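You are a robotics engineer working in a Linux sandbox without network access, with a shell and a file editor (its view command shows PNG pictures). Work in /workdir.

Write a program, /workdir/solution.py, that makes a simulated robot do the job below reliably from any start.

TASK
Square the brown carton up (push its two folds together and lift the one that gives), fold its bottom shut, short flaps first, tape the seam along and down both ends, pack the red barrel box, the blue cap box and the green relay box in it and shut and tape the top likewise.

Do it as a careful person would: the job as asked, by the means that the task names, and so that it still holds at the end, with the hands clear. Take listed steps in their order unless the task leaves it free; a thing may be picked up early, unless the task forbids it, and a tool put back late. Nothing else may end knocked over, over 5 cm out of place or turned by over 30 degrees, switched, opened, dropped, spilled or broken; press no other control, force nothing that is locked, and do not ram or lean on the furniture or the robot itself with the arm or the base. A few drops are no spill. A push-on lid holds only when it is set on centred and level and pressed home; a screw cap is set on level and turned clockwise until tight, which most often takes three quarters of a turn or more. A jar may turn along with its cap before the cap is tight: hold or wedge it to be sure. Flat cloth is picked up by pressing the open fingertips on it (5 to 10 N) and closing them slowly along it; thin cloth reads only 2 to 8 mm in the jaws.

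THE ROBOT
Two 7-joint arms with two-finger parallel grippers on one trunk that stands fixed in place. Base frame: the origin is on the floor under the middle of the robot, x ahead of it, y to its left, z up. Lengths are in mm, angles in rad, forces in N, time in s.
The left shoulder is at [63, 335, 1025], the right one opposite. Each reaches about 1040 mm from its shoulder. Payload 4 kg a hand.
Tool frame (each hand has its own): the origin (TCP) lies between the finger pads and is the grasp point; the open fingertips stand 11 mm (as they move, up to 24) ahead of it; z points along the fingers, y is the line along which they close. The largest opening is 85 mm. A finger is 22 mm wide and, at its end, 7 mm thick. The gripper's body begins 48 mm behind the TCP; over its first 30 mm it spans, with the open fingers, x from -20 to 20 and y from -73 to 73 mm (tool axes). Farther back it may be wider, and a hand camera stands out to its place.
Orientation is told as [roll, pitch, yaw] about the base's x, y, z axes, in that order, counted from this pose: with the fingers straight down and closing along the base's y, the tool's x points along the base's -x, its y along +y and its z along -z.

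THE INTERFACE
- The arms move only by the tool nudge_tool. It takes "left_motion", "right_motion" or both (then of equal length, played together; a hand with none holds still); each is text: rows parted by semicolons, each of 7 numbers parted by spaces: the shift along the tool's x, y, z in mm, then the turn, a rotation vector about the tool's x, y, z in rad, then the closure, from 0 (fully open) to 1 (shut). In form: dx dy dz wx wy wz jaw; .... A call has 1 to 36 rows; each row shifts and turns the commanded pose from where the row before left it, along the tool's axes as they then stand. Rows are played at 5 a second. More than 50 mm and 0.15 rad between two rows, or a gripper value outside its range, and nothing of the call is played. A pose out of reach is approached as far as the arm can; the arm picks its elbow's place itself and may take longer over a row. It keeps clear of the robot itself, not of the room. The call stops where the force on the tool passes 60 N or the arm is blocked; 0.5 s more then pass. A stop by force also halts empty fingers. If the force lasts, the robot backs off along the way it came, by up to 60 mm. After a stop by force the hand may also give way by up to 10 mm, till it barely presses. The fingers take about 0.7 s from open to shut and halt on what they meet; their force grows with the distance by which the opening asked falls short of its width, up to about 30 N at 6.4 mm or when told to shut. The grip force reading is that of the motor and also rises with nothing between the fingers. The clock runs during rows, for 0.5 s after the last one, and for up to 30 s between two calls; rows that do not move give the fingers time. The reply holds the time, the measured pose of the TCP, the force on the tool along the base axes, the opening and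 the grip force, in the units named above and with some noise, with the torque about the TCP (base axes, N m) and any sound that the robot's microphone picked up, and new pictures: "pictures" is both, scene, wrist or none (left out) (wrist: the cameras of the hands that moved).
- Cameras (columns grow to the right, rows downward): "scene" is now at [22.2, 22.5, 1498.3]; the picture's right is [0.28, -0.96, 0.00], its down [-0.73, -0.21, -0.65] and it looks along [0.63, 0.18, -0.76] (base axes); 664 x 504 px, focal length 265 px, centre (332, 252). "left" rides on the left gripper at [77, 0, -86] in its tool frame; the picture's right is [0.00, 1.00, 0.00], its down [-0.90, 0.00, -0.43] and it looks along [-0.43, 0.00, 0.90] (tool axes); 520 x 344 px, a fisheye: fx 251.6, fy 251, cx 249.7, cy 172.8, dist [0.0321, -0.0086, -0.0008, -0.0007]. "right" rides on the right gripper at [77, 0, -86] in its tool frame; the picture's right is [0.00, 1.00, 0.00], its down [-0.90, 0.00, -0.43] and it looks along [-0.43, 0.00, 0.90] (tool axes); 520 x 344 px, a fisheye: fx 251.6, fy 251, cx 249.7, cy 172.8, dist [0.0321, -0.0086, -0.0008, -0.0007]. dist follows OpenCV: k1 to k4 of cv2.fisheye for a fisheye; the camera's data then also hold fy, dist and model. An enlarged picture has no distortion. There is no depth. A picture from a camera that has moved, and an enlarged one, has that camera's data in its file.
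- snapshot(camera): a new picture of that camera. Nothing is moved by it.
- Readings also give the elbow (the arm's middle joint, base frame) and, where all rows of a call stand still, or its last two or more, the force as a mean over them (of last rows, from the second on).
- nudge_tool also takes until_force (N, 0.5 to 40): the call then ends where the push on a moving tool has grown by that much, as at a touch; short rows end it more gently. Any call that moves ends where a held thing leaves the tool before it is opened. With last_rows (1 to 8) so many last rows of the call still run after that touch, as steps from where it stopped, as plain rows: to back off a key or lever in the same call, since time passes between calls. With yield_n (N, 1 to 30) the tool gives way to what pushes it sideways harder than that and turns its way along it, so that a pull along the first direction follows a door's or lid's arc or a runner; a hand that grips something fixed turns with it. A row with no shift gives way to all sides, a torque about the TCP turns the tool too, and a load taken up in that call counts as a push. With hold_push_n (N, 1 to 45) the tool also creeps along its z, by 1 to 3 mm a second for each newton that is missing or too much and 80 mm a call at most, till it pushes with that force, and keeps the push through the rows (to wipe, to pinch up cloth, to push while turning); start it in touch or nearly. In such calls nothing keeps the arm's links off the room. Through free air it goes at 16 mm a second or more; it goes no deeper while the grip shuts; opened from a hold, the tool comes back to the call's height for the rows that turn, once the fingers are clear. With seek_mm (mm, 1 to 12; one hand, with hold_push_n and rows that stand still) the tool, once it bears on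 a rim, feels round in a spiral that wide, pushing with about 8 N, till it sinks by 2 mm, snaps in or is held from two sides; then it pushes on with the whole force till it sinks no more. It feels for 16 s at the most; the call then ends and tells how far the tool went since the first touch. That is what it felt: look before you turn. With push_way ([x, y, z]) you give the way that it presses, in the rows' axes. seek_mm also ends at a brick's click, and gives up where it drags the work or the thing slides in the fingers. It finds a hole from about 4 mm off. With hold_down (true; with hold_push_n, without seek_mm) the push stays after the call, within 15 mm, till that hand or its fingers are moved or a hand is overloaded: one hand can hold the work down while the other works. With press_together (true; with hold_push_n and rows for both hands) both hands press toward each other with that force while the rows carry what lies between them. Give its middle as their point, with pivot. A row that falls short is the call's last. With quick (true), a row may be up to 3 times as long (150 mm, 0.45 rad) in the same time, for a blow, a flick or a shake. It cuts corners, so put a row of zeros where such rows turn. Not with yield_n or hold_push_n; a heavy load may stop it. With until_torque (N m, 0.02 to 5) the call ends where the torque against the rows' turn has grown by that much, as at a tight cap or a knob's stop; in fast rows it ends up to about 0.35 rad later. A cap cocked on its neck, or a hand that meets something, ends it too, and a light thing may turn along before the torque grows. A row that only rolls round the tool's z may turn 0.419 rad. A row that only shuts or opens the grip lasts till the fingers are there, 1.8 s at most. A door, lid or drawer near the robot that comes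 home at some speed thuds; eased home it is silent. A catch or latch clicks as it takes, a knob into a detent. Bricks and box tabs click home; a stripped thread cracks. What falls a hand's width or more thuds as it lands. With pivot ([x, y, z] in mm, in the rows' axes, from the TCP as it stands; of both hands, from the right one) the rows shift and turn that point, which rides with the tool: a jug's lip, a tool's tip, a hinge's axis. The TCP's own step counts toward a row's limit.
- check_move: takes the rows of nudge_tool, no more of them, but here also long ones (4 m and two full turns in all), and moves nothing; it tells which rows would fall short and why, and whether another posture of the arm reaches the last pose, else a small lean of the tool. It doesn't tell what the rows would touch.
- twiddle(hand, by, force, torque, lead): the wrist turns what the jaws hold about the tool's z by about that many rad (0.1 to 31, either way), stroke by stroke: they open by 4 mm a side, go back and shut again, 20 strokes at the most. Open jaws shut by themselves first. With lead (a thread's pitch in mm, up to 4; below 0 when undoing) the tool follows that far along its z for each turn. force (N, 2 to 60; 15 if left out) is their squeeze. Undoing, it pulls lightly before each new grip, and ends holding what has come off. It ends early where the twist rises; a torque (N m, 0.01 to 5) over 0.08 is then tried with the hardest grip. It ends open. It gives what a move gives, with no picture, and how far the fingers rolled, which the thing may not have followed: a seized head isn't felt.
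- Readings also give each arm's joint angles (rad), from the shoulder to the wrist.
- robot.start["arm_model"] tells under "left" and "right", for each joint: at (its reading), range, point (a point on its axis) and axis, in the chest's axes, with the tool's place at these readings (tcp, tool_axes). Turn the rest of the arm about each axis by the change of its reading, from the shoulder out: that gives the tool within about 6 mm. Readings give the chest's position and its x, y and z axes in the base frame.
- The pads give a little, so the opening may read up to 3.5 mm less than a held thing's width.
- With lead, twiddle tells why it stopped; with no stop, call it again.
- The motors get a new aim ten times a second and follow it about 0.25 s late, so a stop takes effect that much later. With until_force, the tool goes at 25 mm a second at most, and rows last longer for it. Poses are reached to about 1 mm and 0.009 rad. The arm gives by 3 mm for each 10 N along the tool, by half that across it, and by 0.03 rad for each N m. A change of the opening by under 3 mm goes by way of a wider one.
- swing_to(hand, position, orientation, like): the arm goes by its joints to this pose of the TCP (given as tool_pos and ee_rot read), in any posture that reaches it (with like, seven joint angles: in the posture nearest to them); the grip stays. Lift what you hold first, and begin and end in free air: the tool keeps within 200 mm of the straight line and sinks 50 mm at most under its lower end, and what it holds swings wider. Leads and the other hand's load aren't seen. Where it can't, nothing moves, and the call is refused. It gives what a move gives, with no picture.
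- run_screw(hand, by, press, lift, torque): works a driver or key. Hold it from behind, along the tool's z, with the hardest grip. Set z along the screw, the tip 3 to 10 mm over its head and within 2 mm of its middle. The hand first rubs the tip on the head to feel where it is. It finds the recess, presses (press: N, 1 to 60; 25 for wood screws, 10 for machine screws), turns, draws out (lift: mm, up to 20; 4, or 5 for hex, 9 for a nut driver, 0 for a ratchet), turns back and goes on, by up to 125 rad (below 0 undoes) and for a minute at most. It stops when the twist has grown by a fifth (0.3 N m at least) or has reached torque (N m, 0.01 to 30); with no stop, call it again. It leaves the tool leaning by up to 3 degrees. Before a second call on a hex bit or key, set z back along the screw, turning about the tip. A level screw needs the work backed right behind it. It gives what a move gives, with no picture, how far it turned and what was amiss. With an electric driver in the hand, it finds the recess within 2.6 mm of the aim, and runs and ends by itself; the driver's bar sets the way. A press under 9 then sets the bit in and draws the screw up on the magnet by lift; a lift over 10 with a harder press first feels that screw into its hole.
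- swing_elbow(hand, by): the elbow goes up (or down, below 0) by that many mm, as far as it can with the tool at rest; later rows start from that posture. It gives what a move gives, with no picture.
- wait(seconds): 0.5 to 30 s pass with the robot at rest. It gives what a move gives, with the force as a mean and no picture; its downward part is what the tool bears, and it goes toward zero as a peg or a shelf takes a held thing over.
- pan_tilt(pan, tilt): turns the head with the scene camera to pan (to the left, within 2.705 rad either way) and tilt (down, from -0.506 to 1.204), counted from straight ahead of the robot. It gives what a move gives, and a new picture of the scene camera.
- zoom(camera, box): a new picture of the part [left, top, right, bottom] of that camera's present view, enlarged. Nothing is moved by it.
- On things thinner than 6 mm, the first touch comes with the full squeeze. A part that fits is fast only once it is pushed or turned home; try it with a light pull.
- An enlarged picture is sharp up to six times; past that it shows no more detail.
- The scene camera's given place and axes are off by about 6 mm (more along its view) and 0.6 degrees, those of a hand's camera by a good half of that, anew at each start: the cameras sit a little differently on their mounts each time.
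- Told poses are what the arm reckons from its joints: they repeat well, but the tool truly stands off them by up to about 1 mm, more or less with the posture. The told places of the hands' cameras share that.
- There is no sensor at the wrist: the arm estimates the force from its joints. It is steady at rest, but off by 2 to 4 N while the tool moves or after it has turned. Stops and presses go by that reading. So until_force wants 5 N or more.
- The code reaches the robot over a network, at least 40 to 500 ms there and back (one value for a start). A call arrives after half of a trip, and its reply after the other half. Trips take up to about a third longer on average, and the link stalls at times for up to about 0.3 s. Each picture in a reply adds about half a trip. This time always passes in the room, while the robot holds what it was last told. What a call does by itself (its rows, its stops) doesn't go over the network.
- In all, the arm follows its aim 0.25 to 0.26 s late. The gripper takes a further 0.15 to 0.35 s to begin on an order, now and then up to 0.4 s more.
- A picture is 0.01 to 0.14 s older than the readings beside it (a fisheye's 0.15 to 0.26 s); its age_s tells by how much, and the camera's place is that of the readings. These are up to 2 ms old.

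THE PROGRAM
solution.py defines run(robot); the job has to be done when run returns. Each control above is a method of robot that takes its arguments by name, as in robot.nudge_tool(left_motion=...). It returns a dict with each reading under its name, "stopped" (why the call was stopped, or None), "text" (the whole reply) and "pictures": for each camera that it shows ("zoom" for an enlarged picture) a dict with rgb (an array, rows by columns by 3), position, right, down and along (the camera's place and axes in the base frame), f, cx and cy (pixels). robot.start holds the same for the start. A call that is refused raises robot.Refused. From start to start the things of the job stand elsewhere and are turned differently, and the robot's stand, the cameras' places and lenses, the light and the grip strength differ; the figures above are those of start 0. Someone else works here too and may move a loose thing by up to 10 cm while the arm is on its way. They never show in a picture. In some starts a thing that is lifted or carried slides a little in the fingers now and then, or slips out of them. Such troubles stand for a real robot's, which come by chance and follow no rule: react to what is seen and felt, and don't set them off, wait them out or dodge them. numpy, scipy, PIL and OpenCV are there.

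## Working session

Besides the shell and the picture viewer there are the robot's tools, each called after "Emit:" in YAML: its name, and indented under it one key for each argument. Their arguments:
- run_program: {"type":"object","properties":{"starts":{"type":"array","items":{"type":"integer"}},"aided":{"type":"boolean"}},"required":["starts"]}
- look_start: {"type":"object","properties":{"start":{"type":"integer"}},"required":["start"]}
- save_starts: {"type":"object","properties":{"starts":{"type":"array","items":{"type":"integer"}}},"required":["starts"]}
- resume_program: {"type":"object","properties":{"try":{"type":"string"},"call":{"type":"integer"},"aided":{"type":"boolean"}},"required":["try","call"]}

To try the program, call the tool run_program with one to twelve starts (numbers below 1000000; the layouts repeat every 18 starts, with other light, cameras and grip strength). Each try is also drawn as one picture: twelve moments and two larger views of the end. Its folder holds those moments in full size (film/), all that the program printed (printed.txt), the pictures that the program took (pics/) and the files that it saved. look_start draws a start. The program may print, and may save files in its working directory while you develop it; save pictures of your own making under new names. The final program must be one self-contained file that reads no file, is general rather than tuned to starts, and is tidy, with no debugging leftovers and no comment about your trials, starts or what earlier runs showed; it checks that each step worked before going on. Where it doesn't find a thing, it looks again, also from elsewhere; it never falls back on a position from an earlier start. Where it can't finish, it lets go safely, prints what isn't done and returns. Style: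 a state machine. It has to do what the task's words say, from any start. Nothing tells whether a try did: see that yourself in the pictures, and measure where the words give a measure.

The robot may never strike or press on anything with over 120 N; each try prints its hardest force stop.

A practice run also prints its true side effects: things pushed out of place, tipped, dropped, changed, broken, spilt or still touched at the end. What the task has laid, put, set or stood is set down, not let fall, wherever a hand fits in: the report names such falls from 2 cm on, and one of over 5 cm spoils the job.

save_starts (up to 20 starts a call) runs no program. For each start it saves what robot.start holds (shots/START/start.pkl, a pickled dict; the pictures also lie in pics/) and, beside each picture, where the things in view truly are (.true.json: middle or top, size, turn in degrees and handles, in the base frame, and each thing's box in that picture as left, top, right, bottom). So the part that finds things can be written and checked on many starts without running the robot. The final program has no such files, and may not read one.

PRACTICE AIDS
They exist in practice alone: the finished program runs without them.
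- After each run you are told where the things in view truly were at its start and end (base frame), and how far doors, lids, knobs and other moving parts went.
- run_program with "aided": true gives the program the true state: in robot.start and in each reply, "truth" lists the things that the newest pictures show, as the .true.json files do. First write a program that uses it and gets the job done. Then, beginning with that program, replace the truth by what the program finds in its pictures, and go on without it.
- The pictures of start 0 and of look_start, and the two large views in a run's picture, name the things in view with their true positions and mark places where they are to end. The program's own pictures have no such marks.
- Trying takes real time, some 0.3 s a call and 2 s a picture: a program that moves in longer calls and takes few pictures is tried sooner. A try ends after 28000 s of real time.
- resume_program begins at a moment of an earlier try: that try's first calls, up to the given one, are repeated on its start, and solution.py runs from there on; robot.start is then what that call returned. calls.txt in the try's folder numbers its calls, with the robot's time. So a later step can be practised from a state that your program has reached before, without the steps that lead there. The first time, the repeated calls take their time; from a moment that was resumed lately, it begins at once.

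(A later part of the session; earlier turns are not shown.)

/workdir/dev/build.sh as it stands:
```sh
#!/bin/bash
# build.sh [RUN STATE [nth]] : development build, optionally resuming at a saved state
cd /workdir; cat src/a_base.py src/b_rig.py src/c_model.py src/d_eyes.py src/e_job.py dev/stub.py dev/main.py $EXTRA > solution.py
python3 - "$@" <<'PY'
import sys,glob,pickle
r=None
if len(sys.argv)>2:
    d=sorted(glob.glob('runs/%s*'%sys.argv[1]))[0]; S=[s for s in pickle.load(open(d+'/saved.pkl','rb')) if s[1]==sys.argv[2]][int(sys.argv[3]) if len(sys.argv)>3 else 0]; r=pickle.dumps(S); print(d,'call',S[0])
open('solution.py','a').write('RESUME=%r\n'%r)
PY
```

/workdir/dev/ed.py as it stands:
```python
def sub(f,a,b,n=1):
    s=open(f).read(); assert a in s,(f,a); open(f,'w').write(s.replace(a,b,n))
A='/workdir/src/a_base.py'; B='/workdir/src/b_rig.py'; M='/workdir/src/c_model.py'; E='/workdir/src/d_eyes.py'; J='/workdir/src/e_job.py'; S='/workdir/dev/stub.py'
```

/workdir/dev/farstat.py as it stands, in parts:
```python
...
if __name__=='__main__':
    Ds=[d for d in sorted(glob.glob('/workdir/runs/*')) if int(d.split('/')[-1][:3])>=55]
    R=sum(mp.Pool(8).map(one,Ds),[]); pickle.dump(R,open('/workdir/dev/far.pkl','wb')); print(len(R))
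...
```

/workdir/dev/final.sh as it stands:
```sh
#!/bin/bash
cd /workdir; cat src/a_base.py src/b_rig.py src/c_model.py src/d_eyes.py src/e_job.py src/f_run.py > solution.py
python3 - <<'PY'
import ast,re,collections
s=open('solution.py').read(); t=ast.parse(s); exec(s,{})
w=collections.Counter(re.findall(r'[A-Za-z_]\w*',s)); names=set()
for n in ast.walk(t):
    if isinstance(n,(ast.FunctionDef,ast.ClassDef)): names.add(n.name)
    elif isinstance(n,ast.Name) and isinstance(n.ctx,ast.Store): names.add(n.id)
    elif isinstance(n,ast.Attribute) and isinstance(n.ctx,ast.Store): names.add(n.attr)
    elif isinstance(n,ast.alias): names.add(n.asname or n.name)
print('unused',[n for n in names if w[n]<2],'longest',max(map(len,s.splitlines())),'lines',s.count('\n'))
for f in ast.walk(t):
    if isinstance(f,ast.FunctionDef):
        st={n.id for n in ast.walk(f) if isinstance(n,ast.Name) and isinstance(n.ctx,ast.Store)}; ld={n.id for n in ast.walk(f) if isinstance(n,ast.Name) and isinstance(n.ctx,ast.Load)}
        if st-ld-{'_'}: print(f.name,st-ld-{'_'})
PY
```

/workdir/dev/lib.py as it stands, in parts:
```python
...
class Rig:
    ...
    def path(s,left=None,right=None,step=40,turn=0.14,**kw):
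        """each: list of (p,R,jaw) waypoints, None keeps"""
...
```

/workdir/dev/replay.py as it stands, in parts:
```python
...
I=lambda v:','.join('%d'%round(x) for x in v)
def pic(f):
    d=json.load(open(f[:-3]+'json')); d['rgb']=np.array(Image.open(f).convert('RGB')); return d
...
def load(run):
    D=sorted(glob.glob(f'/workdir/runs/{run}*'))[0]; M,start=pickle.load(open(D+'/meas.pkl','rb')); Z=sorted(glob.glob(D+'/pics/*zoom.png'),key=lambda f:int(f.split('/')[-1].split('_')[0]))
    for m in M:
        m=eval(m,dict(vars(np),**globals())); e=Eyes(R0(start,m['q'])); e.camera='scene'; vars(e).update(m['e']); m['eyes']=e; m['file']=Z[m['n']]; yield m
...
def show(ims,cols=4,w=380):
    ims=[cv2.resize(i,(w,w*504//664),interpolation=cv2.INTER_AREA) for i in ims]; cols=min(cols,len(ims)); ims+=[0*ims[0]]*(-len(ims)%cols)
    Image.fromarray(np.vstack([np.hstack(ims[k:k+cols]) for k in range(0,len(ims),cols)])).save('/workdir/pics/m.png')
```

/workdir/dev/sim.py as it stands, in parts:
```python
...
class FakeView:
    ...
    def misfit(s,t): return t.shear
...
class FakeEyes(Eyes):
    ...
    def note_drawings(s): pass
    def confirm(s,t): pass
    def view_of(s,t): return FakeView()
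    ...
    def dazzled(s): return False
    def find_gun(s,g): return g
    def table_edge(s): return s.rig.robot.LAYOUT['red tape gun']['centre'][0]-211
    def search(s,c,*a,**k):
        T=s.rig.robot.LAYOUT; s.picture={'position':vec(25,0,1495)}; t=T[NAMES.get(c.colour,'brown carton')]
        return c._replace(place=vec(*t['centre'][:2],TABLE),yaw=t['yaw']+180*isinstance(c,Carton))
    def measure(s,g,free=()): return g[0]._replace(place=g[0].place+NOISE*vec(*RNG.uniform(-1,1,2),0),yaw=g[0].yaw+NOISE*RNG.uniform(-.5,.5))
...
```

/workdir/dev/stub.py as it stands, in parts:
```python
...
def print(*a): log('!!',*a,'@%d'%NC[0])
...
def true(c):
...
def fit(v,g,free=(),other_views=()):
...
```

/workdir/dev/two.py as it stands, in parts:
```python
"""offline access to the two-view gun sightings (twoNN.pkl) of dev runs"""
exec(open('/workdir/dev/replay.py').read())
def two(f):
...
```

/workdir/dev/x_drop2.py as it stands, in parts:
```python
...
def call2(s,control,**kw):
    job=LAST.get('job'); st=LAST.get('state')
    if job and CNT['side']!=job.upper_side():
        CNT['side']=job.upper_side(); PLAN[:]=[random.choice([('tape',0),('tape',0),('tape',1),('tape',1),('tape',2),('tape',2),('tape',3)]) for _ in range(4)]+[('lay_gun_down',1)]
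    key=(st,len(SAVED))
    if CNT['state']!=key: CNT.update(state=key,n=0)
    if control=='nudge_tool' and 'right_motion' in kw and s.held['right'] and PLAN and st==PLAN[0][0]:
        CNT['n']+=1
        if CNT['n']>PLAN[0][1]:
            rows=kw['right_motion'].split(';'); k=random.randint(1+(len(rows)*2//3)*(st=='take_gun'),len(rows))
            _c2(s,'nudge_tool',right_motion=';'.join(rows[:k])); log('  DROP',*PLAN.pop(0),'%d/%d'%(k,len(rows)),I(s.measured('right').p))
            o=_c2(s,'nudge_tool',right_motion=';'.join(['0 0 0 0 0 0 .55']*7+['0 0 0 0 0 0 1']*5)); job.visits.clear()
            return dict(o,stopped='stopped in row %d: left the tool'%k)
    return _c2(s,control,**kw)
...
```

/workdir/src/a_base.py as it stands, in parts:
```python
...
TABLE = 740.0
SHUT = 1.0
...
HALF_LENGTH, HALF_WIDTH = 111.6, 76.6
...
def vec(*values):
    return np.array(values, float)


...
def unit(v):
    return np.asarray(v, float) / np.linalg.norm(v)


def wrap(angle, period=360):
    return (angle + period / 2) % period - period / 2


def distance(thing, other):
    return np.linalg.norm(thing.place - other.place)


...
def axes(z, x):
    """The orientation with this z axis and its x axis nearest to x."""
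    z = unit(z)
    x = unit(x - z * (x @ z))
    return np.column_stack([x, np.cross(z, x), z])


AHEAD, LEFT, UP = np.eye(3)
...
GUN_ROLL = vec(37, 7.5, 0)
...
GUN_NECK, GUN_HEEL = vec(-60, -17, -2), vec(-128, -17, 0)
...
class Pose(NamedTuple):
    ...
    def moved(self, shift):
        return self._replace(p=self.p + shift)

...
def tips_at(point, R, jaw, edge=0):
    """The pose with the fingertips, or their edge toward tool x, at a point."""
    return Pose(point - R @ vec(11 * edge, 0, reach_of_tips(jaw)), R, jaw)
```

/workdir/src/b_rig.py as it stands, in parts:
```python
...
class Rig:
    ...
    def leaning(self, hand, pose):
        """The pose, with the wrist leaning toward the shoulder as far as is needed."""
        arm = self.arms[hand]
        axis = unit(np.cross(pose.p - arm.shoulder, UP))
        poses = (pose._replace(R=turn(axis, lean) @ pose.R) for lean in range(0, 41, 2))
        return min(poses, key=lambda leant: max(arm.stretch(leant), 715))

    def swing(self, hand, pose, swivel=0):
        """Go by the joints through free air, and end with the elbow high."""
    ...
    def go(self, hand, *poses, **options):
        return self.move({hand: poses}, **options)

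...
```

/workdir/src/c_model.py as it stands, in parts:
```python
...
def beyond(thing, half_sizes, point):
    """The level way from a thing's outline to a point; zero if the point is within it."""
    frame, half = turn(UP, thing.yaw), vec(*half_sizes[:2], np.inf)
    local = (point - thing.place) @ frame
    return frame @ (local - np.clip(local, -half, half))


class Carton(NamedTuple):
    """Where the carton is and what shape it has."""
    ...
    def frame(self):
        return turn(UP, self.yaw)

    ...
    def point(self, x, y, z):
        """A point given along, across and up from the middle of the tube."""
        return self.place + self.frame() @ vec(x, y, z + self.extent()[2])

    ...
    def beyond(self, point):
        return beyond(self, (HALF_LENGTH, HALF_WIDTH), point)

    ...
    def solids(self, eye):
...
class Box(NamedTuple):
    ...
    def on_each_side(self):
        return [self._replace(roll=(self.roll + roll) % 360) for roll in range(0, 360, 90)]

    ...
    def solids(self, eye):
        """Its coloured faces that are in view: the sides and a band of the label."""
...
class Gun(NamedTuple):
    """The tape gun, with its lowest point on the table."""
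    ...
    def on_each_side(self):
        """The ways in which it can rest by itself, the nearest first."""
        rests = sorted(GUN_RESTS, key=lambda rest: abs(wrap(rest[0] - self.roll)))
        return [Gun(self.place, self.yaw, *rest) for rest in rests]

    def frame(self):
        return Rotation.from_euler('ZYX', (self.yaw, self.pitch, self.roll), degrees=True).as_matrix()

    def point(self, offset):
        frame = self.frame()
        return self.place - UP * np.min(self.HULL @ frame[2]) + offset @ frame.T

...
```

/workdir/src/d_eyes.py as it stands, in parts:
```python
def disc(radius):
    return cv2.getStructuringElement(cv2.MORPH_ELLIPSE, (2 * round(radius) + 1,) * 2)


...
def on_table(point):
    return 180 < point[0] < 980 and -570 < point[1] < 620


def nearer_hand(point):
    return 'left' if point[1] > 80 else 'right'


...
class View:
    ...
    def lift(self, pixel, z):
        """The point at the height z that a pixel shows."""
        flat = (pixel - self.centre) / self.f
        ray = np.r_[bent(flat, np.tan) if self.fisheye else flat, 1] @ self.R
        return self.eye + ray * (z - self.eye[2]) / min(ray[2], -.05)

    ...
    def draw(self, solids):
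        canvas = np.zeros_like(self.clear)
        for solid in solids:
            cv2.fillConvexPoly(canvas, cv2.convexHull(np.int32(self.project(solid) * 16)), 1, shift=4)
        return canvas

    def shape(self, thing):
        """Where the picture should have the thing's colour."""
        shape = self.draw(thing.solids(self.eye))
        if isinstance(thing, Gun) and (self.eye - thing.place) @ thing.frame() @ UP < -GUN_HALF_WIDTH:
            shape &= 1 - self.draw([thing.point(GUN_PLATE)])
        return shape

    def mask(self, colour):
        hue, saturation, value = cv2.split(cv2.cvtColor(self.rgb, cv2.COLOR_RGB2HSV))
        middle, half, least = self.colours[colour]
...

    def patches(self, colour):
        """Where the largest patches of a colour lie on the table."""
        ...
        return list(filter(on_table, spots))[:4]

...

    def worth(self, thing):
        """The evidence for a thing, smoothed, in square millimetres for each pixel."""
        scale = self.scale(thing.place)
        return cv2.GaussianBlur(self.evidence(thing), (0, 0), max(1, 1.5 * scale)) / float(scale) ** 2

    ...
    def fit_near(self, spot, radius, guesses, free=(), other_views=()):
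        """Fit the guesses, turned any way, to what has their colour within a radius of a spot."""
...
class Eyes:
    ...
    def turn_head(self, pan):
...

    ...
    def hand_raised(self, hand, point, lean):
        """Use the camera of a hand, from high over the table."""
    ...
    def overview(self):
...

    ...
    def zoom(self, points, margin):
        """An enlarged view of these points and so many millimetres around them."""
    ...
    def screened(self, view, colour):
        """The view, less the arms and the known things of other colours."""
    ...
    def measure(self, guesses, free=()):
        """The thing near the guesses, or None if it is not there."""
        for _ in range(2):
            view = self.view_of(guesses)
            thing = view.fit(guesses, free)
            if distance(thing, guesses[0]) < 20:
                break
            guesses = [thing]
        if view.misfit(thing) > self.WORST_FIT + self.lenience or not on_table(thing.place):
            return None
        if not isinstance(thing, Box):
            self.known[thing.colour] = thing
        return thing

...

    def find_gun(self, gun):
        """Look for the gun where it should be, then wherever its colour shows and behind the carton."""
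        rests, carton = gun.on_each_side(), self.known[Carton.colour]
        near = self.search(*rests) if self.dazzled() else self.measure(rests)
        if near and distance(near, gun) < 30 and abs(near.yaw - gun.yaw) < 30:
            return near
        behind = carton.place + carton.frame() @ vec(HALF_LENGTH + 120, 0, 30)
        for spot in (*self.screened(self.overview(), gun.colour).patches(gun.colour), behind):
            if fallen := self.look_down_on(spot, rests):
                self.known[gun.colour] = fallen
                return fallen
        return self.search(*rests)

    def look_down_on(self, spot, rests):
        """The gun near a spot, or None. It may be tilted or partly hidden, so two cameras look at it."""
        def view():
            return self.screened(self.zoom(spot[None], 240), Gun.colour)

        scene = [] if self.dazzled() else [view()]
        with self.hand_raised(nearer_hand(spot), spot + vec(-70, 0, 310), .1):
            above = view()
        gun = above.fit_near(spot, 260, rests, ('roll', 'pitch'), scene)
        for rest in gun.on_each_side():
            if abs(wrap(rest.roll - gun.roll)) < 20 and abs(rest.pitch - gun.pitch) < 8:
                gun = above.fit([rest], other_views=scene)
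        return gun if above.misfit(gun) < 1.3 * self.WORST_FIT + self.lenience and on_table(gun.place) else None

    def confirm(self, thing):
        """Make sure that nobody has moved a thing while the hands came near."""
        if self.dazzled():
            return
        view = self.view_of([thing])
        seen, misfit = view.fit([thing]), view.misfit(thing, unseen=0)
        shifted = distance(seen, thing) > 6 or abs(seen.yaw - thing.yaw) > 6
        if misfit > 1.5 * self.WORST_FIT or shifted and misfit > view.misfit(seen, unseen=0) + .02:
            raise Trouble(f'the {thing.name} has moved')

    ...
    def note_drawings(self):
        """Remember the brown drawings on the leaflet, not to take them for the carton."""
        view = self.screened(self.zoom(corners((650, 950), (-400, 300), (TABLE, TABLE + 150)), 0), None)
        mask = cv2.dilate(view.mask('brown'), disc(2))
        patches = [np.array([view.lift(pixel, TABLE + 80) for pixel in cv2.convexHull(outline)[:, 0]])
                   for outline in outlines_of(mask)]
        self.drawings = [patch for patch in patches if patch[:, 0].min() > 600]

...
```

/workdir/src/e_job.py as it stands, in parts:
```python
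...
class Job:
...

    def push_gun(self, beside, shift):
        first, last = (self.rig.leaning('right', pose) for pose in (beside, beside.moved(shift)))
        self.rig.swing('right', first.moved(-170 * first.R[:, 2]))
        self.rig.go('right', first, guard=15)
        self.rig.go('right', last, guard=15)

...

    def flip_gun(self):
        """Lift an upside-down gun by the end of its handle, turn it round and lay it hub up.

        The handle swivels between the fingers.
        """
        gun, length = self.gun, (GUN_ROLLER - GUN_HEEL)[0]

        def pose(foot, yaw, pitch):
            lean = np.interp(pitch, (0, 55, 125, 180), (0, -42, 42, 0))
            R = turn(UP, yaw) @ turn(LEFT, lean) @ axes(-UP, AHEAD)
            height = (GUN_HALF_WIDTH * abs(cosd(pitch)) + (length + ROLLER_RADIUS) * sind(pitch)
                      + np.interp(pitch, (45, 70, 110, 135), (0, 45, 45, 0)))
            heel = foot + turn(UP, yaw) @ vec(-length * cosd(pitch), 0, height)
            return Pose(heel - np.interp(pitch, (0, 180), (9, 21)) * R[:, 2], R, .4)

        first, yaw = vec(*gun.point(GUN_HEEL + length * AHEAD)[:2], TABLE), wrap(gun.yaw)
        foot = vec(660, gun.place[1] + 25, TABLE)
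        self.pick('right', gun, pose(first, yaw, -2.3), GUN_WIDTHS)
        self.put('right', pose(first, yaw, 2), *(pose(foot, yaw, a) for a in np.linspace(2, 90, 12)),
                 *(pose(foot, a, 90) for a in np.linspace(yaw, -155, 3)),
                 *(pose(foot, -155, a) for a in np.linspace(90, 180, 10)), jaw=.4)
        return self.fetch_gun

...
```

```bash
cd /workdir && cat > /tmp/e1.py <<'EOF'
exec(open('/workdir/dev/ed.py').read())
sub(E,'''    def worth(self, thing):''','''    def lacks_handle(self, thing):
        """Whether a thing is meant to be the gun, yet has no red where its handle should be."""
        if not isinstance(thing, Gun):
            return False
        handle = self.draw(thing.solids(self.eye)[-1:]) * self.clear
        return np.sum(handle * self.mask('red')) <= .3 * np.sum(handle)

    def worth(self, thing):''')
sub(E,'''        if view.misfit(thing) > self.WORST_FIT + self.lenience or not on_table(thing.place):''',
'''        if view.misfit(thing) > self.WORST_FIT + self.lenience or view.lacks_handle(thing) or not on_table(thing.place):''')
s=open(E).read(); a=s.index('    def find_gun'); b=s.index('    def confirm')
s=s[:a]+'''    def find_gun(self, gun):
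        """Look for the gun in full view where it should be, then wherever red shows and behind the carton."""
        rests, carton = gun.on_each_side(), self.known[Carton.colour]
        near = self.search(*rests) if self.dazzled() else self.measure(rests)
        if near and distance(near, gun) < 30 and abs(wrap(near.yaw - gun.yaw)) < 30 and self.in_full_view(near):
            return near
        self.turn_head(0)
        behind = carton.place + carton.frame() @ vec(HALF_LENGTH + 120, 0, 30)
        spots = self.screened(self.overview(), gun.colour).patches('red')
        for spot in (*sorted(spots, key=lambda spot: np.linalg.norm(spot - gun.place)), behind):
            if stray := self.look_down_on(spot, rests):
                self.known[gun.colour] = stray
                return stray
        return near or self.search(*rests)

    def in_full_view(self, thing):
        view = self.screened(self.overview(), thing.colour)
        return np.sum(view.shape(thing) * view.clear) > .75 * np.sum(view.shape(thing))

    def look_down_on(self, spot, rests):
        """The gun near a spot, or None. It may be tilted or partly hidden, so two cameras look at it."""
        def view():
            return self.screened(self.zoom(spot[None], 240), Gun.colour)

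        scene = [] if self.dazzled() else [view()]
        with self.hand_raised(nearer_hand(spot), spot + vec(-70, 0, 310), .1):
            above = view()
        gun = above.fit_near(spot, 260, rests, ('roll', 'pitch'), scene)
        for rest in gun.on_each_side():
            if abs(wrap(rest.roll - gun.roll)) < 20 and abs(rest.pitch - gun.pitch) < 8:
                gun = above.fit([rest], other_views=scene)
        if above.misfit(gun) > 2.5 * self.WORST_FIT or above.lacks_handle(gun) or np.linalg.norm(gun.place - spot) > 260:
            return None
        return gun

'''+s[b:]
open(E,'w').write(s)
sub(E,'view.lift(pixel, TABLE + 80) for pixel','view.lift(pixel, TABLE + 35) for pixel')
sub(E,'patch[:, 0].min() > 600','patch[:, 0].min() > 640')
s=open(J).read(); a=s.index('    def push_gun'); b=s.index('    def flip_gun')
s=s[:a]+'''    def push_gun(self, *path, **options):
        first, *rest = (self.rig.leaning('right', pose) for pose in path)
        self.rig.swing('right', first.moved(-170 * first.R[:, 2]))
        self.rig.go('right', first, guard=15)
        self.rig.go('right', *rest, **options)

    def free_gun(self):
        """Press on the roll of a gun that lies beside the carton, and draw it off to make room for the hand."""
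        roll, gap = self.gun.solids(None)[0], self.carton.beyond(self.gun.point(GUN_NECK))
        top, shift = vec(*roll.mean(axis=0)[:2], roll[:, 2].max()), 140 * unit(gap) - gap
        press = tips_at(top, axes(-UP, top - self.carton.place), .7)
        self.push_gun(press.moved(30 * UP), press, press.moved(shift), step=8)
        self.gun = self.gun._replace(place=self.gun.place + shift)
        return self.fetch_gun

    def tip_gun(self):
        """Ease a gun that stands on its edge over, so that it lies hub up."""
        hub = self.gun.frame() @ UP
        beside = tips_at(self.gun.point(GUN_ROLL) + 55 * hub + 35 * UP, axes(-UP, AHEAD), SHUT)
        self.push_gun(beside, beside.moved(-90 * hub), guard=15)
        self.gun = self.gun._replace(place=self.gun.place - 75 * hub, roll=0)
        return self.fetch_gun

'''+s[b:]
open(J,'w').write(s)
EOF
cp -r src bak/src102; python3 /tmp/e1.py; python3 - <<'EOF'
import json
d=json.load(open('/workdir/shots/0/pics/000_scene.true.json'))
for t in d['things']:
    if 'tape' in t['name'] or 'gun' in t['name']: print(t)
EOF
sed -n 112,128p src/a_base.py
```

```text
    jaw: float

    def moved(self, shift):
        return self._replace(p=self.p + shift)

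    def gripping(self, jaw):
        return self._replace(jaw=jaw)


def reach_of_tips(jaw):
    """How far the fingertips stand ahead of the grasp point."""
    return np.interp(jaw, (0, .18, .35, .6, 1), (11, 16.3, 20, 23, 24))


def tips_at(point, R, jaw, edge=0):
    """The pose with the fingertips, or their edge toward tool x, at a point."""
    return Pose(point - R @ vec(11 * edge, 0, reach_of_tips(jaw)), R, jaw)
```

```bash
cd /workdir && cat > /tmp/e2.py <<'EOF'
exec(open('/workdir/dev/ed.py').read())
s=open(J).read(); a=s.index('    def push_gun'); b=s.index('    def flip_gun')
s=s[:a]+'''    def free_gun(self):
        """Press on the roll of a gun that lies beside the carton, and draw it off to make room for the hand."""
        rig, gun, carton = self.rig, self.gun, self.carton
        roll, gap = gun.point(Gun.PARTS[0]), carton.beyond(gun.point(GUN_NECK))
        top = vec(*roll.mean(axis=0)[:2], roll[:, 2].max())
        shift = np.maximum(115 * unit(gap) - gap, (0, -np.inf, 0))  # never toward the table's edge
        hand, outward = nearer_hand(top), unit((top - carton.place) * (1, 1, 0))
        press = rig.leaning(hand, tips_at(top + shift, axes(-UP - .25 * outward, outward), SHUT)).moved(-shift)
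        rig.swing(hand, press.moved(170 * UP))
        rig.go(hand, press.moved(-10 * UP), touch=8)
        press = rig.aim[hand].moved(-5 * UP)
        rig.go(hand, press, press.moved(shift), step=8)
        self.gun = gun._replace(place=gun.place + shift)
        return self.fetch_gun

    def tip_gun(self):
        """Ease a gun that stands on its edge over, so that it lies hub up."""
        rig, hub = self.rig, self.gun.frame() @ UP
        beside = tips_at(self.gun.point(GUN_ROLL) + 55 * hub + 35 * UP, axes(-UP, AHEAD), SHUT)
        first, last = (rig.leaning('right', pose) for pose in (beside, beside.moved(-90 * hub)))
        rig.swing('right', first.moved(-170 * first.R[:, 2]))
        rig.go('right', first, guard=15)
        rig.go('right', last, guard=15)
        self.gun = self.gun._replace(place=self.gun.place - 75 * hub, roll=0)
        return self.fetch_gun

'''+s[b:]
open(J,'w').write(s)
EOF
python3 /tmp/e2.py; cat > /tmp/t5.py <<'EOF'
exec(open('/workdir/dev/replay.py').read())
import os
rows=[]
D=[d for d in sorted(glob.glob('/workdir/runs/*')) if os.path.exists(d+'/meas.pkl') and int(d.split('/')[-1][:3])>=85]
print(len(D))
for d in D:
  n=0
  try:
    for m in load(d.split('/')[-1]):
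        if isinstance(m['r'],Gun) and m['who']=='measure' and m['m']<.28:
            n+=1
            if n>4 and '102_' not in d and '2016' not in d: break
            v=view(m); r,t=m['r'],m['t']; vis=v.clear[v.shape(r)>0].mean()
            h=v.draw(r.solids(v.eye)[-1:])*v.clear
            rows.append(((h*v.mask('red')).sum()/max(1,h.sum()),vis,d.split('/')[-1],m['eyes'].camera,m['state'],I([*r.place[:2],*r[1:]]),m['m'],I([*(r.place-t.place)[:2],wrap(r.yaw-t.yaw)]) if t else '-'))
  except Exception as e: print(d,repr(e)[:60])
print(len(rows), np.percentile([r[0] for r in rows],[5,10,50]))
for r in sorted(rows)[:26]: print('red %.2f vis %.2f %s %s %s %s m%.2f e%s'%r)
print([('%.2f'%r[1],r[2]) for r in sorted(rows,key=lambda r:r[1]) if r[4]=='take_gun'][:8])
print([('%.2f'%r[0],r[2]) for r in sorted(rows) if r[3]!='scene'][:8])
EOF
timeout 500 python3 /tmp/t5.py
```

```text
41
347 [0.18484019 0.88102976 0.9700301 ]
red 0.00 vis 0.37 102_start7211 scene fetch_gun 828,-88,13,180,-3 m0.22 e-
red 0.00 vis 0.43 102_start7204 scene fetch_gun 639,-167,-158,0,0 m0.16 e4,-3,-7
red 0.00 vis 0.44 102_start7204 scene fetch_gun 639,-168,-159,0,0 m0.17 e5,-3,-10
red 0.00 vis 0.45 102_start7204 scene fetch_gun 638,-170,-159,0,0 m0.15 e6,-5,-11
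red 0.00 vis 0.47 102_start7204 scene fetch_gun 637,-172,-159,0,0 m0.15 e8,-5,-13
red 0.00 vis 0.47 102_start7204 scene fetch_gun 637,-172,-159,0,0 m0.17 e8,-5,-13
red 0.00 vis 0.58 096_start2 scene fetch_gun 642,-145,-173,-1,-17 m0.20 e-20,-4,-27
red 0.00 vis 0.59 102_start7211 right fetch_gun 825,-137,301,270,50 m0.26 e-
red 0.00 vis 0.62 102_start7210 right fetch_gun 878,-91,178,0,0 m0.23 e-
red 0.00 vis 0.69 102_start7214 scene fetch_gun 880,-153,-128,180,-3 m0.28 e554,56,27
red 0.00 vis 0.70 102_start7214 scene fetch_gun 881,-156,-128,180,-3 m0.27 e555,53,27
red 0.00 vis 0.71 102_start7214 scene fetch_gun 882,-156,-129,180,-3 m0.27 e556,53,26
red 0.00 vis 0.77 102_start7210 right fetch_gun 851,-136,150,270,-21 m0.25 e-
red 0.00 vis 0.89 102_start7210 right fetch_gun 850,-136,149,270,-21 m0.25 e-
red 0.00 vis 0.97 102_start7214 scene fetch_gun 1145,-331,9,270,50 m0.26 e527,-142,136
red 0.00 vis 1.00 092_start2030 scene x 457,-429,10,0,0 m0.12 e-2,2,0
red 0.00 vis 1.00 102_start2016 left fetch_gun 1017,-49,-94,0,0 m0.26 e-
red 0.00 vis 1.00 096_start8 scene fetch_gun 529,-263,116,204,-37 m0.25 e-121,-14,-102
red 0.61 vis 1.00 096_start3 scene fetch_gun 614,-385,189,175,-2 m0.13 e-4,0,0
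red 0.63 vis 1.00 101_start7218 scene fetch_gun 693,-298,203,176,-4 m0.14 e-4,0,-1
red 0.63 vis 1.00 101_start7210 scene fetch_gun 503,-292,145,175,-3 m0.15 e-3,2,-1
red 0.68 vis 1.00 102_start7218 scene fetch_gun 765,-274,515,270,-21 m0.08 e-2,-2,0
red 0.69 vis 1.00 102_start7218 scene fetch_gun 764,-274,515,270,-21 m0.08 e-3,-2,0
red 0.71 vis 1.00 096_start28 scene fetch_gun 829,-303,133,179,-3 m0.14 e-
red 0.72 vis 0.39 102_start7211 scene fetch_gun 685,-68,-132,0,0 m0.24 e-
red 0.73 vis 0.40 102_start7211 scene fetch_gun 685,-68,-132,0,0 m0.16 e-
[('0.93', '101_start7211'), ('0.94', '102_start2016'), ('0.98', '089_start2016'), ('0.98', '089_start2016'), ('0.99', '089_start2016'), ('0.99', '089_start2016'), ('1.00', '089_start2016'), ('1.00', '101_start7204')]
[('0.00', '102_start7211'), ('0.00', '102_start7210'), ('0.00', '102_start7210'), ('0.00', '102_start7210'), ('0.00', '102_start2016'), ('0.92', '088_start2016'), ('0.93', '089_start2016'), ('0.93', '089_start2016')]
```

```bash
cd /workdir && cat > /tmp/t6.py <<'EOF'
exec(open('/workdir/dev/replay.py').read())
ims=[]
for run in ('092_start2030',):
  for m in load(run):
    if isinstance(m['r'],Gun) and m['who']=='measure':
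        v=view(m); r=m['r']; h=cv2.erode(v.draw(r.solids(v.eye)[-1:]),disc(3))>0
        hsv=cv2.cvtColor(v.rgb,cv2.COLOR_RGB2HSV)[h]; print(m['eyes'].camera,m['m'],np.median(wrap(hsv[:,0])),np.median(hsv[:,1:],axis=0),getattr(m['eyes'],'light',None), m['file'])
        ims.append(pic(m['file'])['rgb'])
show(ims[:4],4,260)
EOF
python3 /tmp/t6.py
```

```text
scene 0.11756919555265642 nan [nan nan] {'scene': (array([202., 211., 213.]), np.False_), 'right': (array([226., 231., 228.]), np.False_), 'left': (array([218., 223., 224.]), np.False_)} /workdir/runs/092_start2030/pics/205_zoom.png
scene 0.1194850306648809 1.7609024 [0.5756452 0.612548 ] {'scene': (array([202., 211., 213.]), np.False_), 'right': (array([226., 231., 228.]), np.False_), 'left': (array([218., 223., 224.]), np.False_)} /workdir/runs/092_start2030/pics/206_zoom.png
scene 0.12500458340094922 32.040474 [0.40023732 0.7837595 ] {'scene': (array([202., 211., 213.]), np.False_), 'right': (array([226., 231., 228.]), np.False_), 'left': (array([218., 223., 224.]), np.False_)} /workdir/runs/092_start2030/pics/228_zoom.png
scene 0.12312811279816203 32.045563 [0.4002416  0.78494966] {'scene': (array([202., 211., 213.]), np.False_), 'right': (array([226., 231., 228.]), np.False_), 'left': (array([218., 223., 224.]), np.False_)} /workdir/runs/092_start2030/pics/229_zoom.png
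scene 0.12658146574836254 32.091248 [0.4003712 0.7831136] {'scene': (array([202., 211., 213.]), np.False_), 'right': (array([226., 231., 228.]), np.False_), 'left': (array([218., 223., 224.]), np.False_)} /workdir/runs/092_start2030/pics/230_zoom.png
scene 0.11056084194561708 1.8454285 [0.64052445 0.8160956 ] {'scene': (array([202., 211., 213.]), np.False_), 'right': (array([226., 231., 228.]), np.False_), 'left': (array([218., 223., 224.]), np.False_)} /workdir/runs/092_start2030/pics/240_zoom.png
scene 0.11545601805767998 1.831192 [0.641144   0.81106645] {'scene': (array([202., 211., 213.]), np.False_), 'right': (array([226., 231., 228.]), np.False_), 'left': (array([218., 223., 224.]), np.False_)} /workdir/runs/092_start2030/pics/241_zoom.png
scene 0.11030611738915673 1.837204 [0.6398009 0.8126418] {'scene': (array([202., 211., 213.]), np.False_), 'right': (array([226., 231., 228.]), np.False_), 'left': (array([218., 223., 224.]), np.False_)} /workdir/runs/092_start2030/pics/242_zoom.png
scene 0.1190107488237359 nan [nan nan] {'scene': (array([202., 211., 213.]), np.False_), 'right': (array([226., 231., 228.]), np.False_), 'left': (array([218., 223., 224.]), np.False_)} /workdir/runs/092_start2030/pics/256_zoom.png
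scene 0.1174690506216237 1.7241058 [0.57380986 0.6137722 ] {'scene': (array([202., 211., 213.]), np.False_), 'right': (array([226., 231., 228.]), np.False_), 'left': (array([218., 223., 224.]), np.False_)} /workdir/runs/092_start2030/pics/257_zoom.png
scene 0.11689252866202948 nan [nan nan] {'scene': (array([202., 211., 213.]), np.False_), 'right': (array([226., 231., 228.]), np.False_), 'left': (array([218., 223., 224.]), np.False_)} /workdir/runs/092_start2030/pics/259_zoom.png
scene 0.1214270705887036 1.7262726 [0.57414174 0.6097489 ] {'scene': (array([202., 211., 213.]), np.False_), 'right': (array([226., 231., 228.]), np.False_), 'left': (array([218., 223., 224.]), np.False_)} /workdir/runs/092_start2030/pics/260_zoom.png
scene 0.25875490921939287 27.340347 [0.49031252 0.5092096 ] {'scene': (array([202., 211., 213.]), np.False_), 'right': (array([226., 231., 228.]), np.False_), 'left': (array([218., 223., 224.]), np.False_)} /workdir/runs/092_start2030/pics/283_zoom.png
scene 0.2580267159526642 27.265297 [0.48402435 0.5097984 ] {'scene': (array([202., 211., 213.]), np.False_), 'right': (array([226., 231., 228.]), np.False_), 'left': (array([218., 223., 224.]), np.False_)} /workdir/runs/092_start2030/pics/284_zoom.png
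scene 0.26506819527960895 27.33654 [0.4897349  0.50890577] {'scene': (array([204., 213., 215.]), np.False_), 'right': (array([226., 231., 228.]), np.False_), 'left': (array([218., 223., 224.]), np.False_)} /workdir/runs/092_start2030/pics/287_zoom.png
scene 0.2893573260765357 27.041473 [0.48091683 0.50785094] {'scene': (array([204., 214., 216.]), np.False_), 'right': (array([226., 231., 228.]), np.False_), 'left': (array([218., 223., 224.]), np.False_)} /workdir/runs/092_start2030/pics/292_zoom.png
scene 0.14523063354852117 32.806038 [0.3893484 0.7710811] {'scene': (array([199., 207., 209.]), np.False_), 'right': (array([226., 231., 228.]), np.False_), 'left': (array([218., 223., 224.]), np.False_)} /workdir/runs/092_start2030/pics/298_zoom.png
scene 0.18587231401174462 32.67595 [0.39002642 0.73284245] {'scene': (array([204., 213., 215.]), np.False_), 'right': (array([226., 231., 228.]), np.False_), 'left': (array([218., 223., 224.]), np.False_)} /workdir/runs/092_start2030/pics/299_zoom.png
scene 0.35727204299224946 32.5336 [0.397666  0.7652326] {'scene': (array([204., 213., 215.]), np.False_), 'right': (array([226., 231., 228.]), np.False_), 'left': (array([218., 223., 224.]), np.False_)} /workdir/runs/092_start2030/pics/309_zoom.png
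scene 0.35992511608135447 32.523216 [0.39777416 0.764616  ] {'scene': (array([204., 213., 215.]), np.False_), 'right': (array([226., 231., 228.]), np.False_), 'left': (array([218., 223., 224.]), np.False_)} /workdir/runs/092_start2030/pics/310_zoom.png
scene 0.10419077026273701 1.8669205 [0.606608  0.7383951] {'scene': (array([203., 212., 214.]), np.False_), 'right': (array([226., 231., 228.]), np.False_), 'left': (array([218., 223., 224.]), np.False_)} /workdir/runs/092_start2030/pics/313_zoom.png
scene 0.11119386269038664 1.8598938 [0.6067529 0.7187958] {'scene': (array([203., 212., 214.]), np.False_), 'right': (array([226., 231., 228.]), np.False_), 'left': (array([218., 223., 224.]), np.False_)} /workdir/runs/092_start2030/pics/314_zoom.png
scene 0.11969446385988078 nan [nan nan] {'scene': (array([203., 212., 214.]), np.False_), 'right': (array([226., 231., 228.]), np.False_), 'left': (array([218., 223., 224.]), np.False_)} /workdir/runs/092_start2030/pics/327_zoom.png
scene 0.11967952216226385 1.7273483 [0.5758336  0.61662203] {'scene': (array([203., 212., 214.]), np.False_), 'right': (array([226., 231., 228.]), np.False_), 'left': (array([218., 223., 224.]), np.False_)} /workdir/runs/092_start2030/pics/328_zoom.png
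scene 0.11945733603209313 nan [nan nan] {'scene': (array([203., 212., 214.]), np.False_), 'right': (array([226., 231., 228.]), np.False_), 'left': (array([218., 223., 224.]), np.False_)} /workdir/runs/092_start2030/pics/331_zoom.png
scene 0.1170473355387422 1.7101898 [0.5737618  0.62344074] {'scene': (array([203., 212., 214.]), np.False_), 'right': (array([226., 231., 228.]), np.False_), 'left': (array([218., 223., 224.]), np.False_)} /workdir/runs/092_start2030/pics/332_zoom.png
scene 0.35158809682339626 1.6791077 [0.6288211  0.81157416] {'scene': (array([203., 212., 214.]), np.False_), 'right': (array([226., 231., 228.]), np.False_), 'left': (array([218., 223., 224.]), np.False_)} /workdir/runs/092_start2030/pics/356_zoom.png
scene 0.35263872872456575 1.6657257 [0.62696344 0.81353164] {'scene': (array([203., 212., 214.]), np.False_), 'right': (array([226., 231., 228.]), np.False_), 'left': (array([218., 223., 224.]), np.False_)} /workdir/runs/092_start2030/pics/357_zoom.png
scene 0.2631099390467247 31.70903 [0.40654036 0.742029  ] {'scene': (array([204., 213., 215.]), np.False_), 'right': (array([226., 231., 228.]), np.False_), 'left': (array([218., 223., 224.]), np.False_)} /workdir/runs/092_start2030/pics/360_zoom.png
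scene 0.2693071628059272 31.692978 [0.406843   0.74041367] {'scene': (array([204., 213., 215.]), np.False_), 'right': (array([226., 231., 228.]), np.False_), 'left': (array([218., 223., 224.]), np.False_)} /workdir/runs/092_start2030/pics/364_zoom.png
scene 0.27426754215203814 31.57225 [0.40716484 0.7495674 ] {'scene': (array([203., 213., 215.]), np.False_), 'right': (array([226., 231., 228.]), np.False_), 'left': (array([218., 223., 224.]), np.False_)} /workdir/runs/092_start2030/pics/367_zoom.png
scene 0.2765221437572004 32.84263 [0.36084408 0.38309783] {'scene': (array([203., 213., 215.]), np.False_), 'right': (array([226., 231., 228.]), np.False_), 'left': (array([218., 223., 224.]), np.False_)} /workdir/runs/092_start2030/pics/370_zoom.png
scene 0.27131241400249 31.587585 [0.40724137 0.7504133 ] {'scene': (array([203., 213., 215.]), np.False_), 'right': (array([226., 231., 228.]), np.False_), 'left': (array([218., 223., 224.]), np.False_)} /workdir/runs/092_start2030/pics/372_zoom.png
scene 0.24679589804473015 31.231781 [0.40398037 0.7618043 ] {'scene': (array([198., 206., 207.]), np.False_), 'right': (array([226., 231., 228.]), np.False_), 'left': (array([218., 223., 224.]), np.False_)} /workdir/runs/092_start2030/pics/376_zoom.png
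scene 0.24705876331677123 31.206741 [0.40452152 0.76214194] {'scene': (array([198., 206., 207.]), np.False_), 'right': (array([226., 231., 228.]), np.False_), 'left': (array([218., 223., 224.]), np.False_)} /workdir/runs/092_start2030/pics/379_zoom.png
right 0.21183597615279698 1.5970612 [0.4864284  0.79110813] {'scene': (array([203., 212., 215.]), np.False_), 'right': (array([233., 239., 237.]), np.False_), 'left': (array([218., 223., 224.]), np.False_)} /workdir/runs/092_start2030/pics/385_zoom.png
scene 0.333679715817414 2.6981964 [0.4833281 0.792747 ] {'scene': (array([206., 215., 217.]), np.False_), 'right': (array([233., 239., 237.]), np.False_), 'left': (array([218., 223., 224.]), np.False_)} /workdir/runs/092_start2030/pics/386_zoom.png
scene 0.33005827585231057 31.92041 [0.40913367 0.74657524] {'scene': (array([203., 212., 215.]), np.False_), 'right': (array([233., 239., 237.]), np.False_), 'left': (array([218., 223., 224.]), np.False_)} /workdir/runs/092_start2030/pics/392_zoom.png
scene 0.3265101028541054 31.955032 [0.40899187 0.7467626 ] {'scene': (array([203., 212., 215.]), np.False_), 'right': (array([233., 239., 237.]), np.False_), 'left': (array([218., 223., 224.]), np.False_)} /workdir/runs/092_start2030/pics/396_zoom.png
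scene 0.3215470749519318 31.559189 [0.4070599 0.7513999] {'scene': (array([203., 213., 215.]), np.False_), 'right': (array([233., 239., 237.]), np.False_), 'left': (array([218., 223., 224.]), np.False_)} /workdir/runs/092_start2030/pics/399_zoom.png
scene 0.32319808085215795 31.606941 [0.40616786 0.75237536] {'scene': (array([203., 213., 215.]), np.False_), 'right': (array([233., 239., 237.]), np.False_), 'left': (array([218., 223., 224.]), np.False_)} /workdir/runs/092_start2030/pics/402_zoom.png
scene 0.32605612767599285 31.588608 [0.40694457 0.75065297] {'scene': (array([203., 213., 215.]), np.False_), 'right': (array([233., 239., 237.]), np.False_), 'left': (array([218., 223., 224.]), np.False_)} /workdir/runs/092_start2030/pics/404_zoom.png
scene 0.3112082690957186 31.717957 [0.40242705 0.7633623 ] {'scene': (array([198., 206., 207.]), np.False_), 'right': (array([233., 239., 237.]), np.False_), 'left': (array([218., 223., 224.]), np.False_)} /workdir/runs/092_start2030/pics/408_zoom.png
scene 0.3124000943641053 31.698929 [0.40264565 0.7635924 ] {'scene': (array([198., 206., 207.]), np.False_), 'right': (array([233., 239., 237.]), np.False_), 'left': (array([218., 223., 224.]), np.False_)} /workdir/runs/092_start2030/pics/411_zoom.png
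right 0.2104876741238249 1.5069122 [0.49139613 0.73819876] {'scene': (array([204., 213., 215.]), np.False_), 'right': (array([233., 240., 238.]), np.False_), 'left': (array([218., 223., 224.]), np.False_)} /workdir/runs/092_start2030/pics/417_zoom.png
scene 0.41597185037584966 32.57219 [0.3944862  0.76436615] {'scene': (array([206., 215., 217.]), np.False_), 'right': (array([233., 240., 238.]), np.False_), 'left': (array([218., 223., 224.]), np.False_)} /workdir/runs/092_start2030/pics/429_zoom.png
scene 0.4280256854019089 32.46099 [0.39374074 0.75927746] {'scene': (array([206., 215., 217.]), np.False_), 'right': (array([233., 240., 238.]), np.False_), 'left': (array([218., 223., 224.]), np.False_)} /workdir/runs/092_start2030/pics/430_zoom.png
scene 0.2151810057965386 2.0126648 [0.6503585  0.81282365] {'scene': (array([203., 212., 214.]), np.False_), 'right': (array([233., 240., 238.]), np.False_), 'left': (array([218., 223., 224.]), np.False_)} /workdir/runs/092_start2030/pics/433_zoom.png
scene 0.22601715896986996 1.9742126 [0.6512481 0.8192493] {'scene': (array([203., 212., 214.]), np.False_), 'right': (array([233., 240., 238.]), np.False_), 'left': (array([218., 223., 224.]), np.False_)} /workdir/runs/092_start2030/pics/434_zoom.png
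scene 0.10412415546294161 1.49617 [0.6034249 0.7651167] {'scene': (array([203., 212., 214.]), np.False_), 'right': (array([233., 240., 238.]), np.False_), 'left': (array([218., 223., 224.]), np.False_)} /workdir/runs/092_start2030/pics/449_zoom.png
scene 0.10764623370062405 1.4022064 [0.6224855 0.7956433] {'scene': (array([203., 212., 214.]), np.False_), 'right': (array([233., 240., 238.]), np.False_), 'left': (array([218., 223., 224.]), np.False_)} /workdir/runs/092_start2030/pics/450_zoom.png
scene 0.11911348837561074 nan [nan nan] {'scene': (array([203., 212., 214.]), np.False_), 'right': (array([233., 240., 238.]), np.False_), 'left': (array([218., 223., 224.]), np.False_)} /workdir/runs/092_start2030/pics/464_zoom.png
scene 0.11895028817467233 1.732727 [0.57448107 0.61340034] {'scene': (array([203., 212., 214.]), np.False_), 'right': (array([233., 240., 238.]), np.False_), 'left': (array([218., 223., 224.]), np.False_)} /workdir/runs/092_start2030/pics/465_zoom.png
scene 0.12109824936108714 nan [nan nan] {'scene': (array([203., 212., 214.]), np.False_), 'right': (array([233., 240., 238.]), np.False_), 'left': (array([218., 223., 224.]), np.False_)} /workdir/runs/092_start2030/pics/467_zoom.png
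scene 0.11878419558912892 1.7151642 [0.5765165 0.6227393] {'scene': (array([203., 212., 214.]), np.False_), 'right': (array([233., 240., 238.]), np.False_), 'left': (array([218., 223., 224.]), np.False_)} /workdir/runs/092_start2030/pics/468_zoom.png
numpy/_core/fromnumeric.py:3860: RuntimeWarning: Mean of empty slice.
  return _methods._mean(a, axis=axis, dtype=dtype,
numpy/_core/_methods.py:144: RuntimeWarning: invalid value encountered in divide
  ret = ret.dtype.type(ret / rcount)
numpy/_core/_methods.py:136: RuntimeWarning: invalid value encountered in divide
  ret = um.true_divide(
```

View /workdir/pics/m.png

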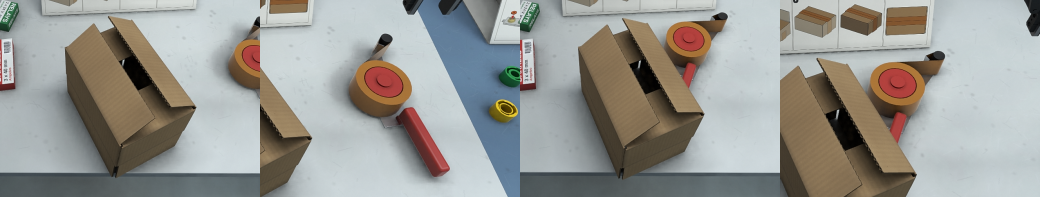

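```bash
cd /workdir && dev/final.sh && timeout 300 python3 dev/sim.py 1 10 2>&1 | tail -4 | cut -c1-200; EXTRA=dev/x_drop2.py dev/build.sh && python3 -c "exec(open('solution.py').read())" && awk 'length>120{print FILENAME": "FNR}' src/*.py
```

```text
unused [] longest 121 lines 1676
1 n38/9  lim6r=0(lay_gun_down:593) gap=-2(fold_long:427) leaf=7(tape:560) handle_x=44(tape:549)
10 n36/16  lim6r=0(lay_gun_down:595) gap=-2(fold_long:427)
src/d_eyes.py: 336
```

```bash
cd /workdir && cat > /tmp/e3.py <<'EOF'
exec(open('/workdir/dev/ed.py').read())
sub(E,'''        if above.misfit(gun) > 2.5 * self.WORST_FIT or above.lacks_handle(gun) or np.linalg.norm(gun.place - spot) > 260:
            return None
        return gun
''','''        fits = above.misfit(gun) < 2.5 * self.WORST_FIT and not above.lacks_handle(gun)
        return gun if fits and np.linalg.norm(gun.place - spot) < 260 else None
''')
EOF
python3 /tmp/e3.py; dev/final.sh; EXTRA=dev/x_drop2.py dev/build.sh; rm -f runs/10[01]*/two*.pkl; df -h /workdir | tail -1
```

```text
unused [] longest 120 lines 1675
/dev/vda        252G   15G   67G  18% /
```

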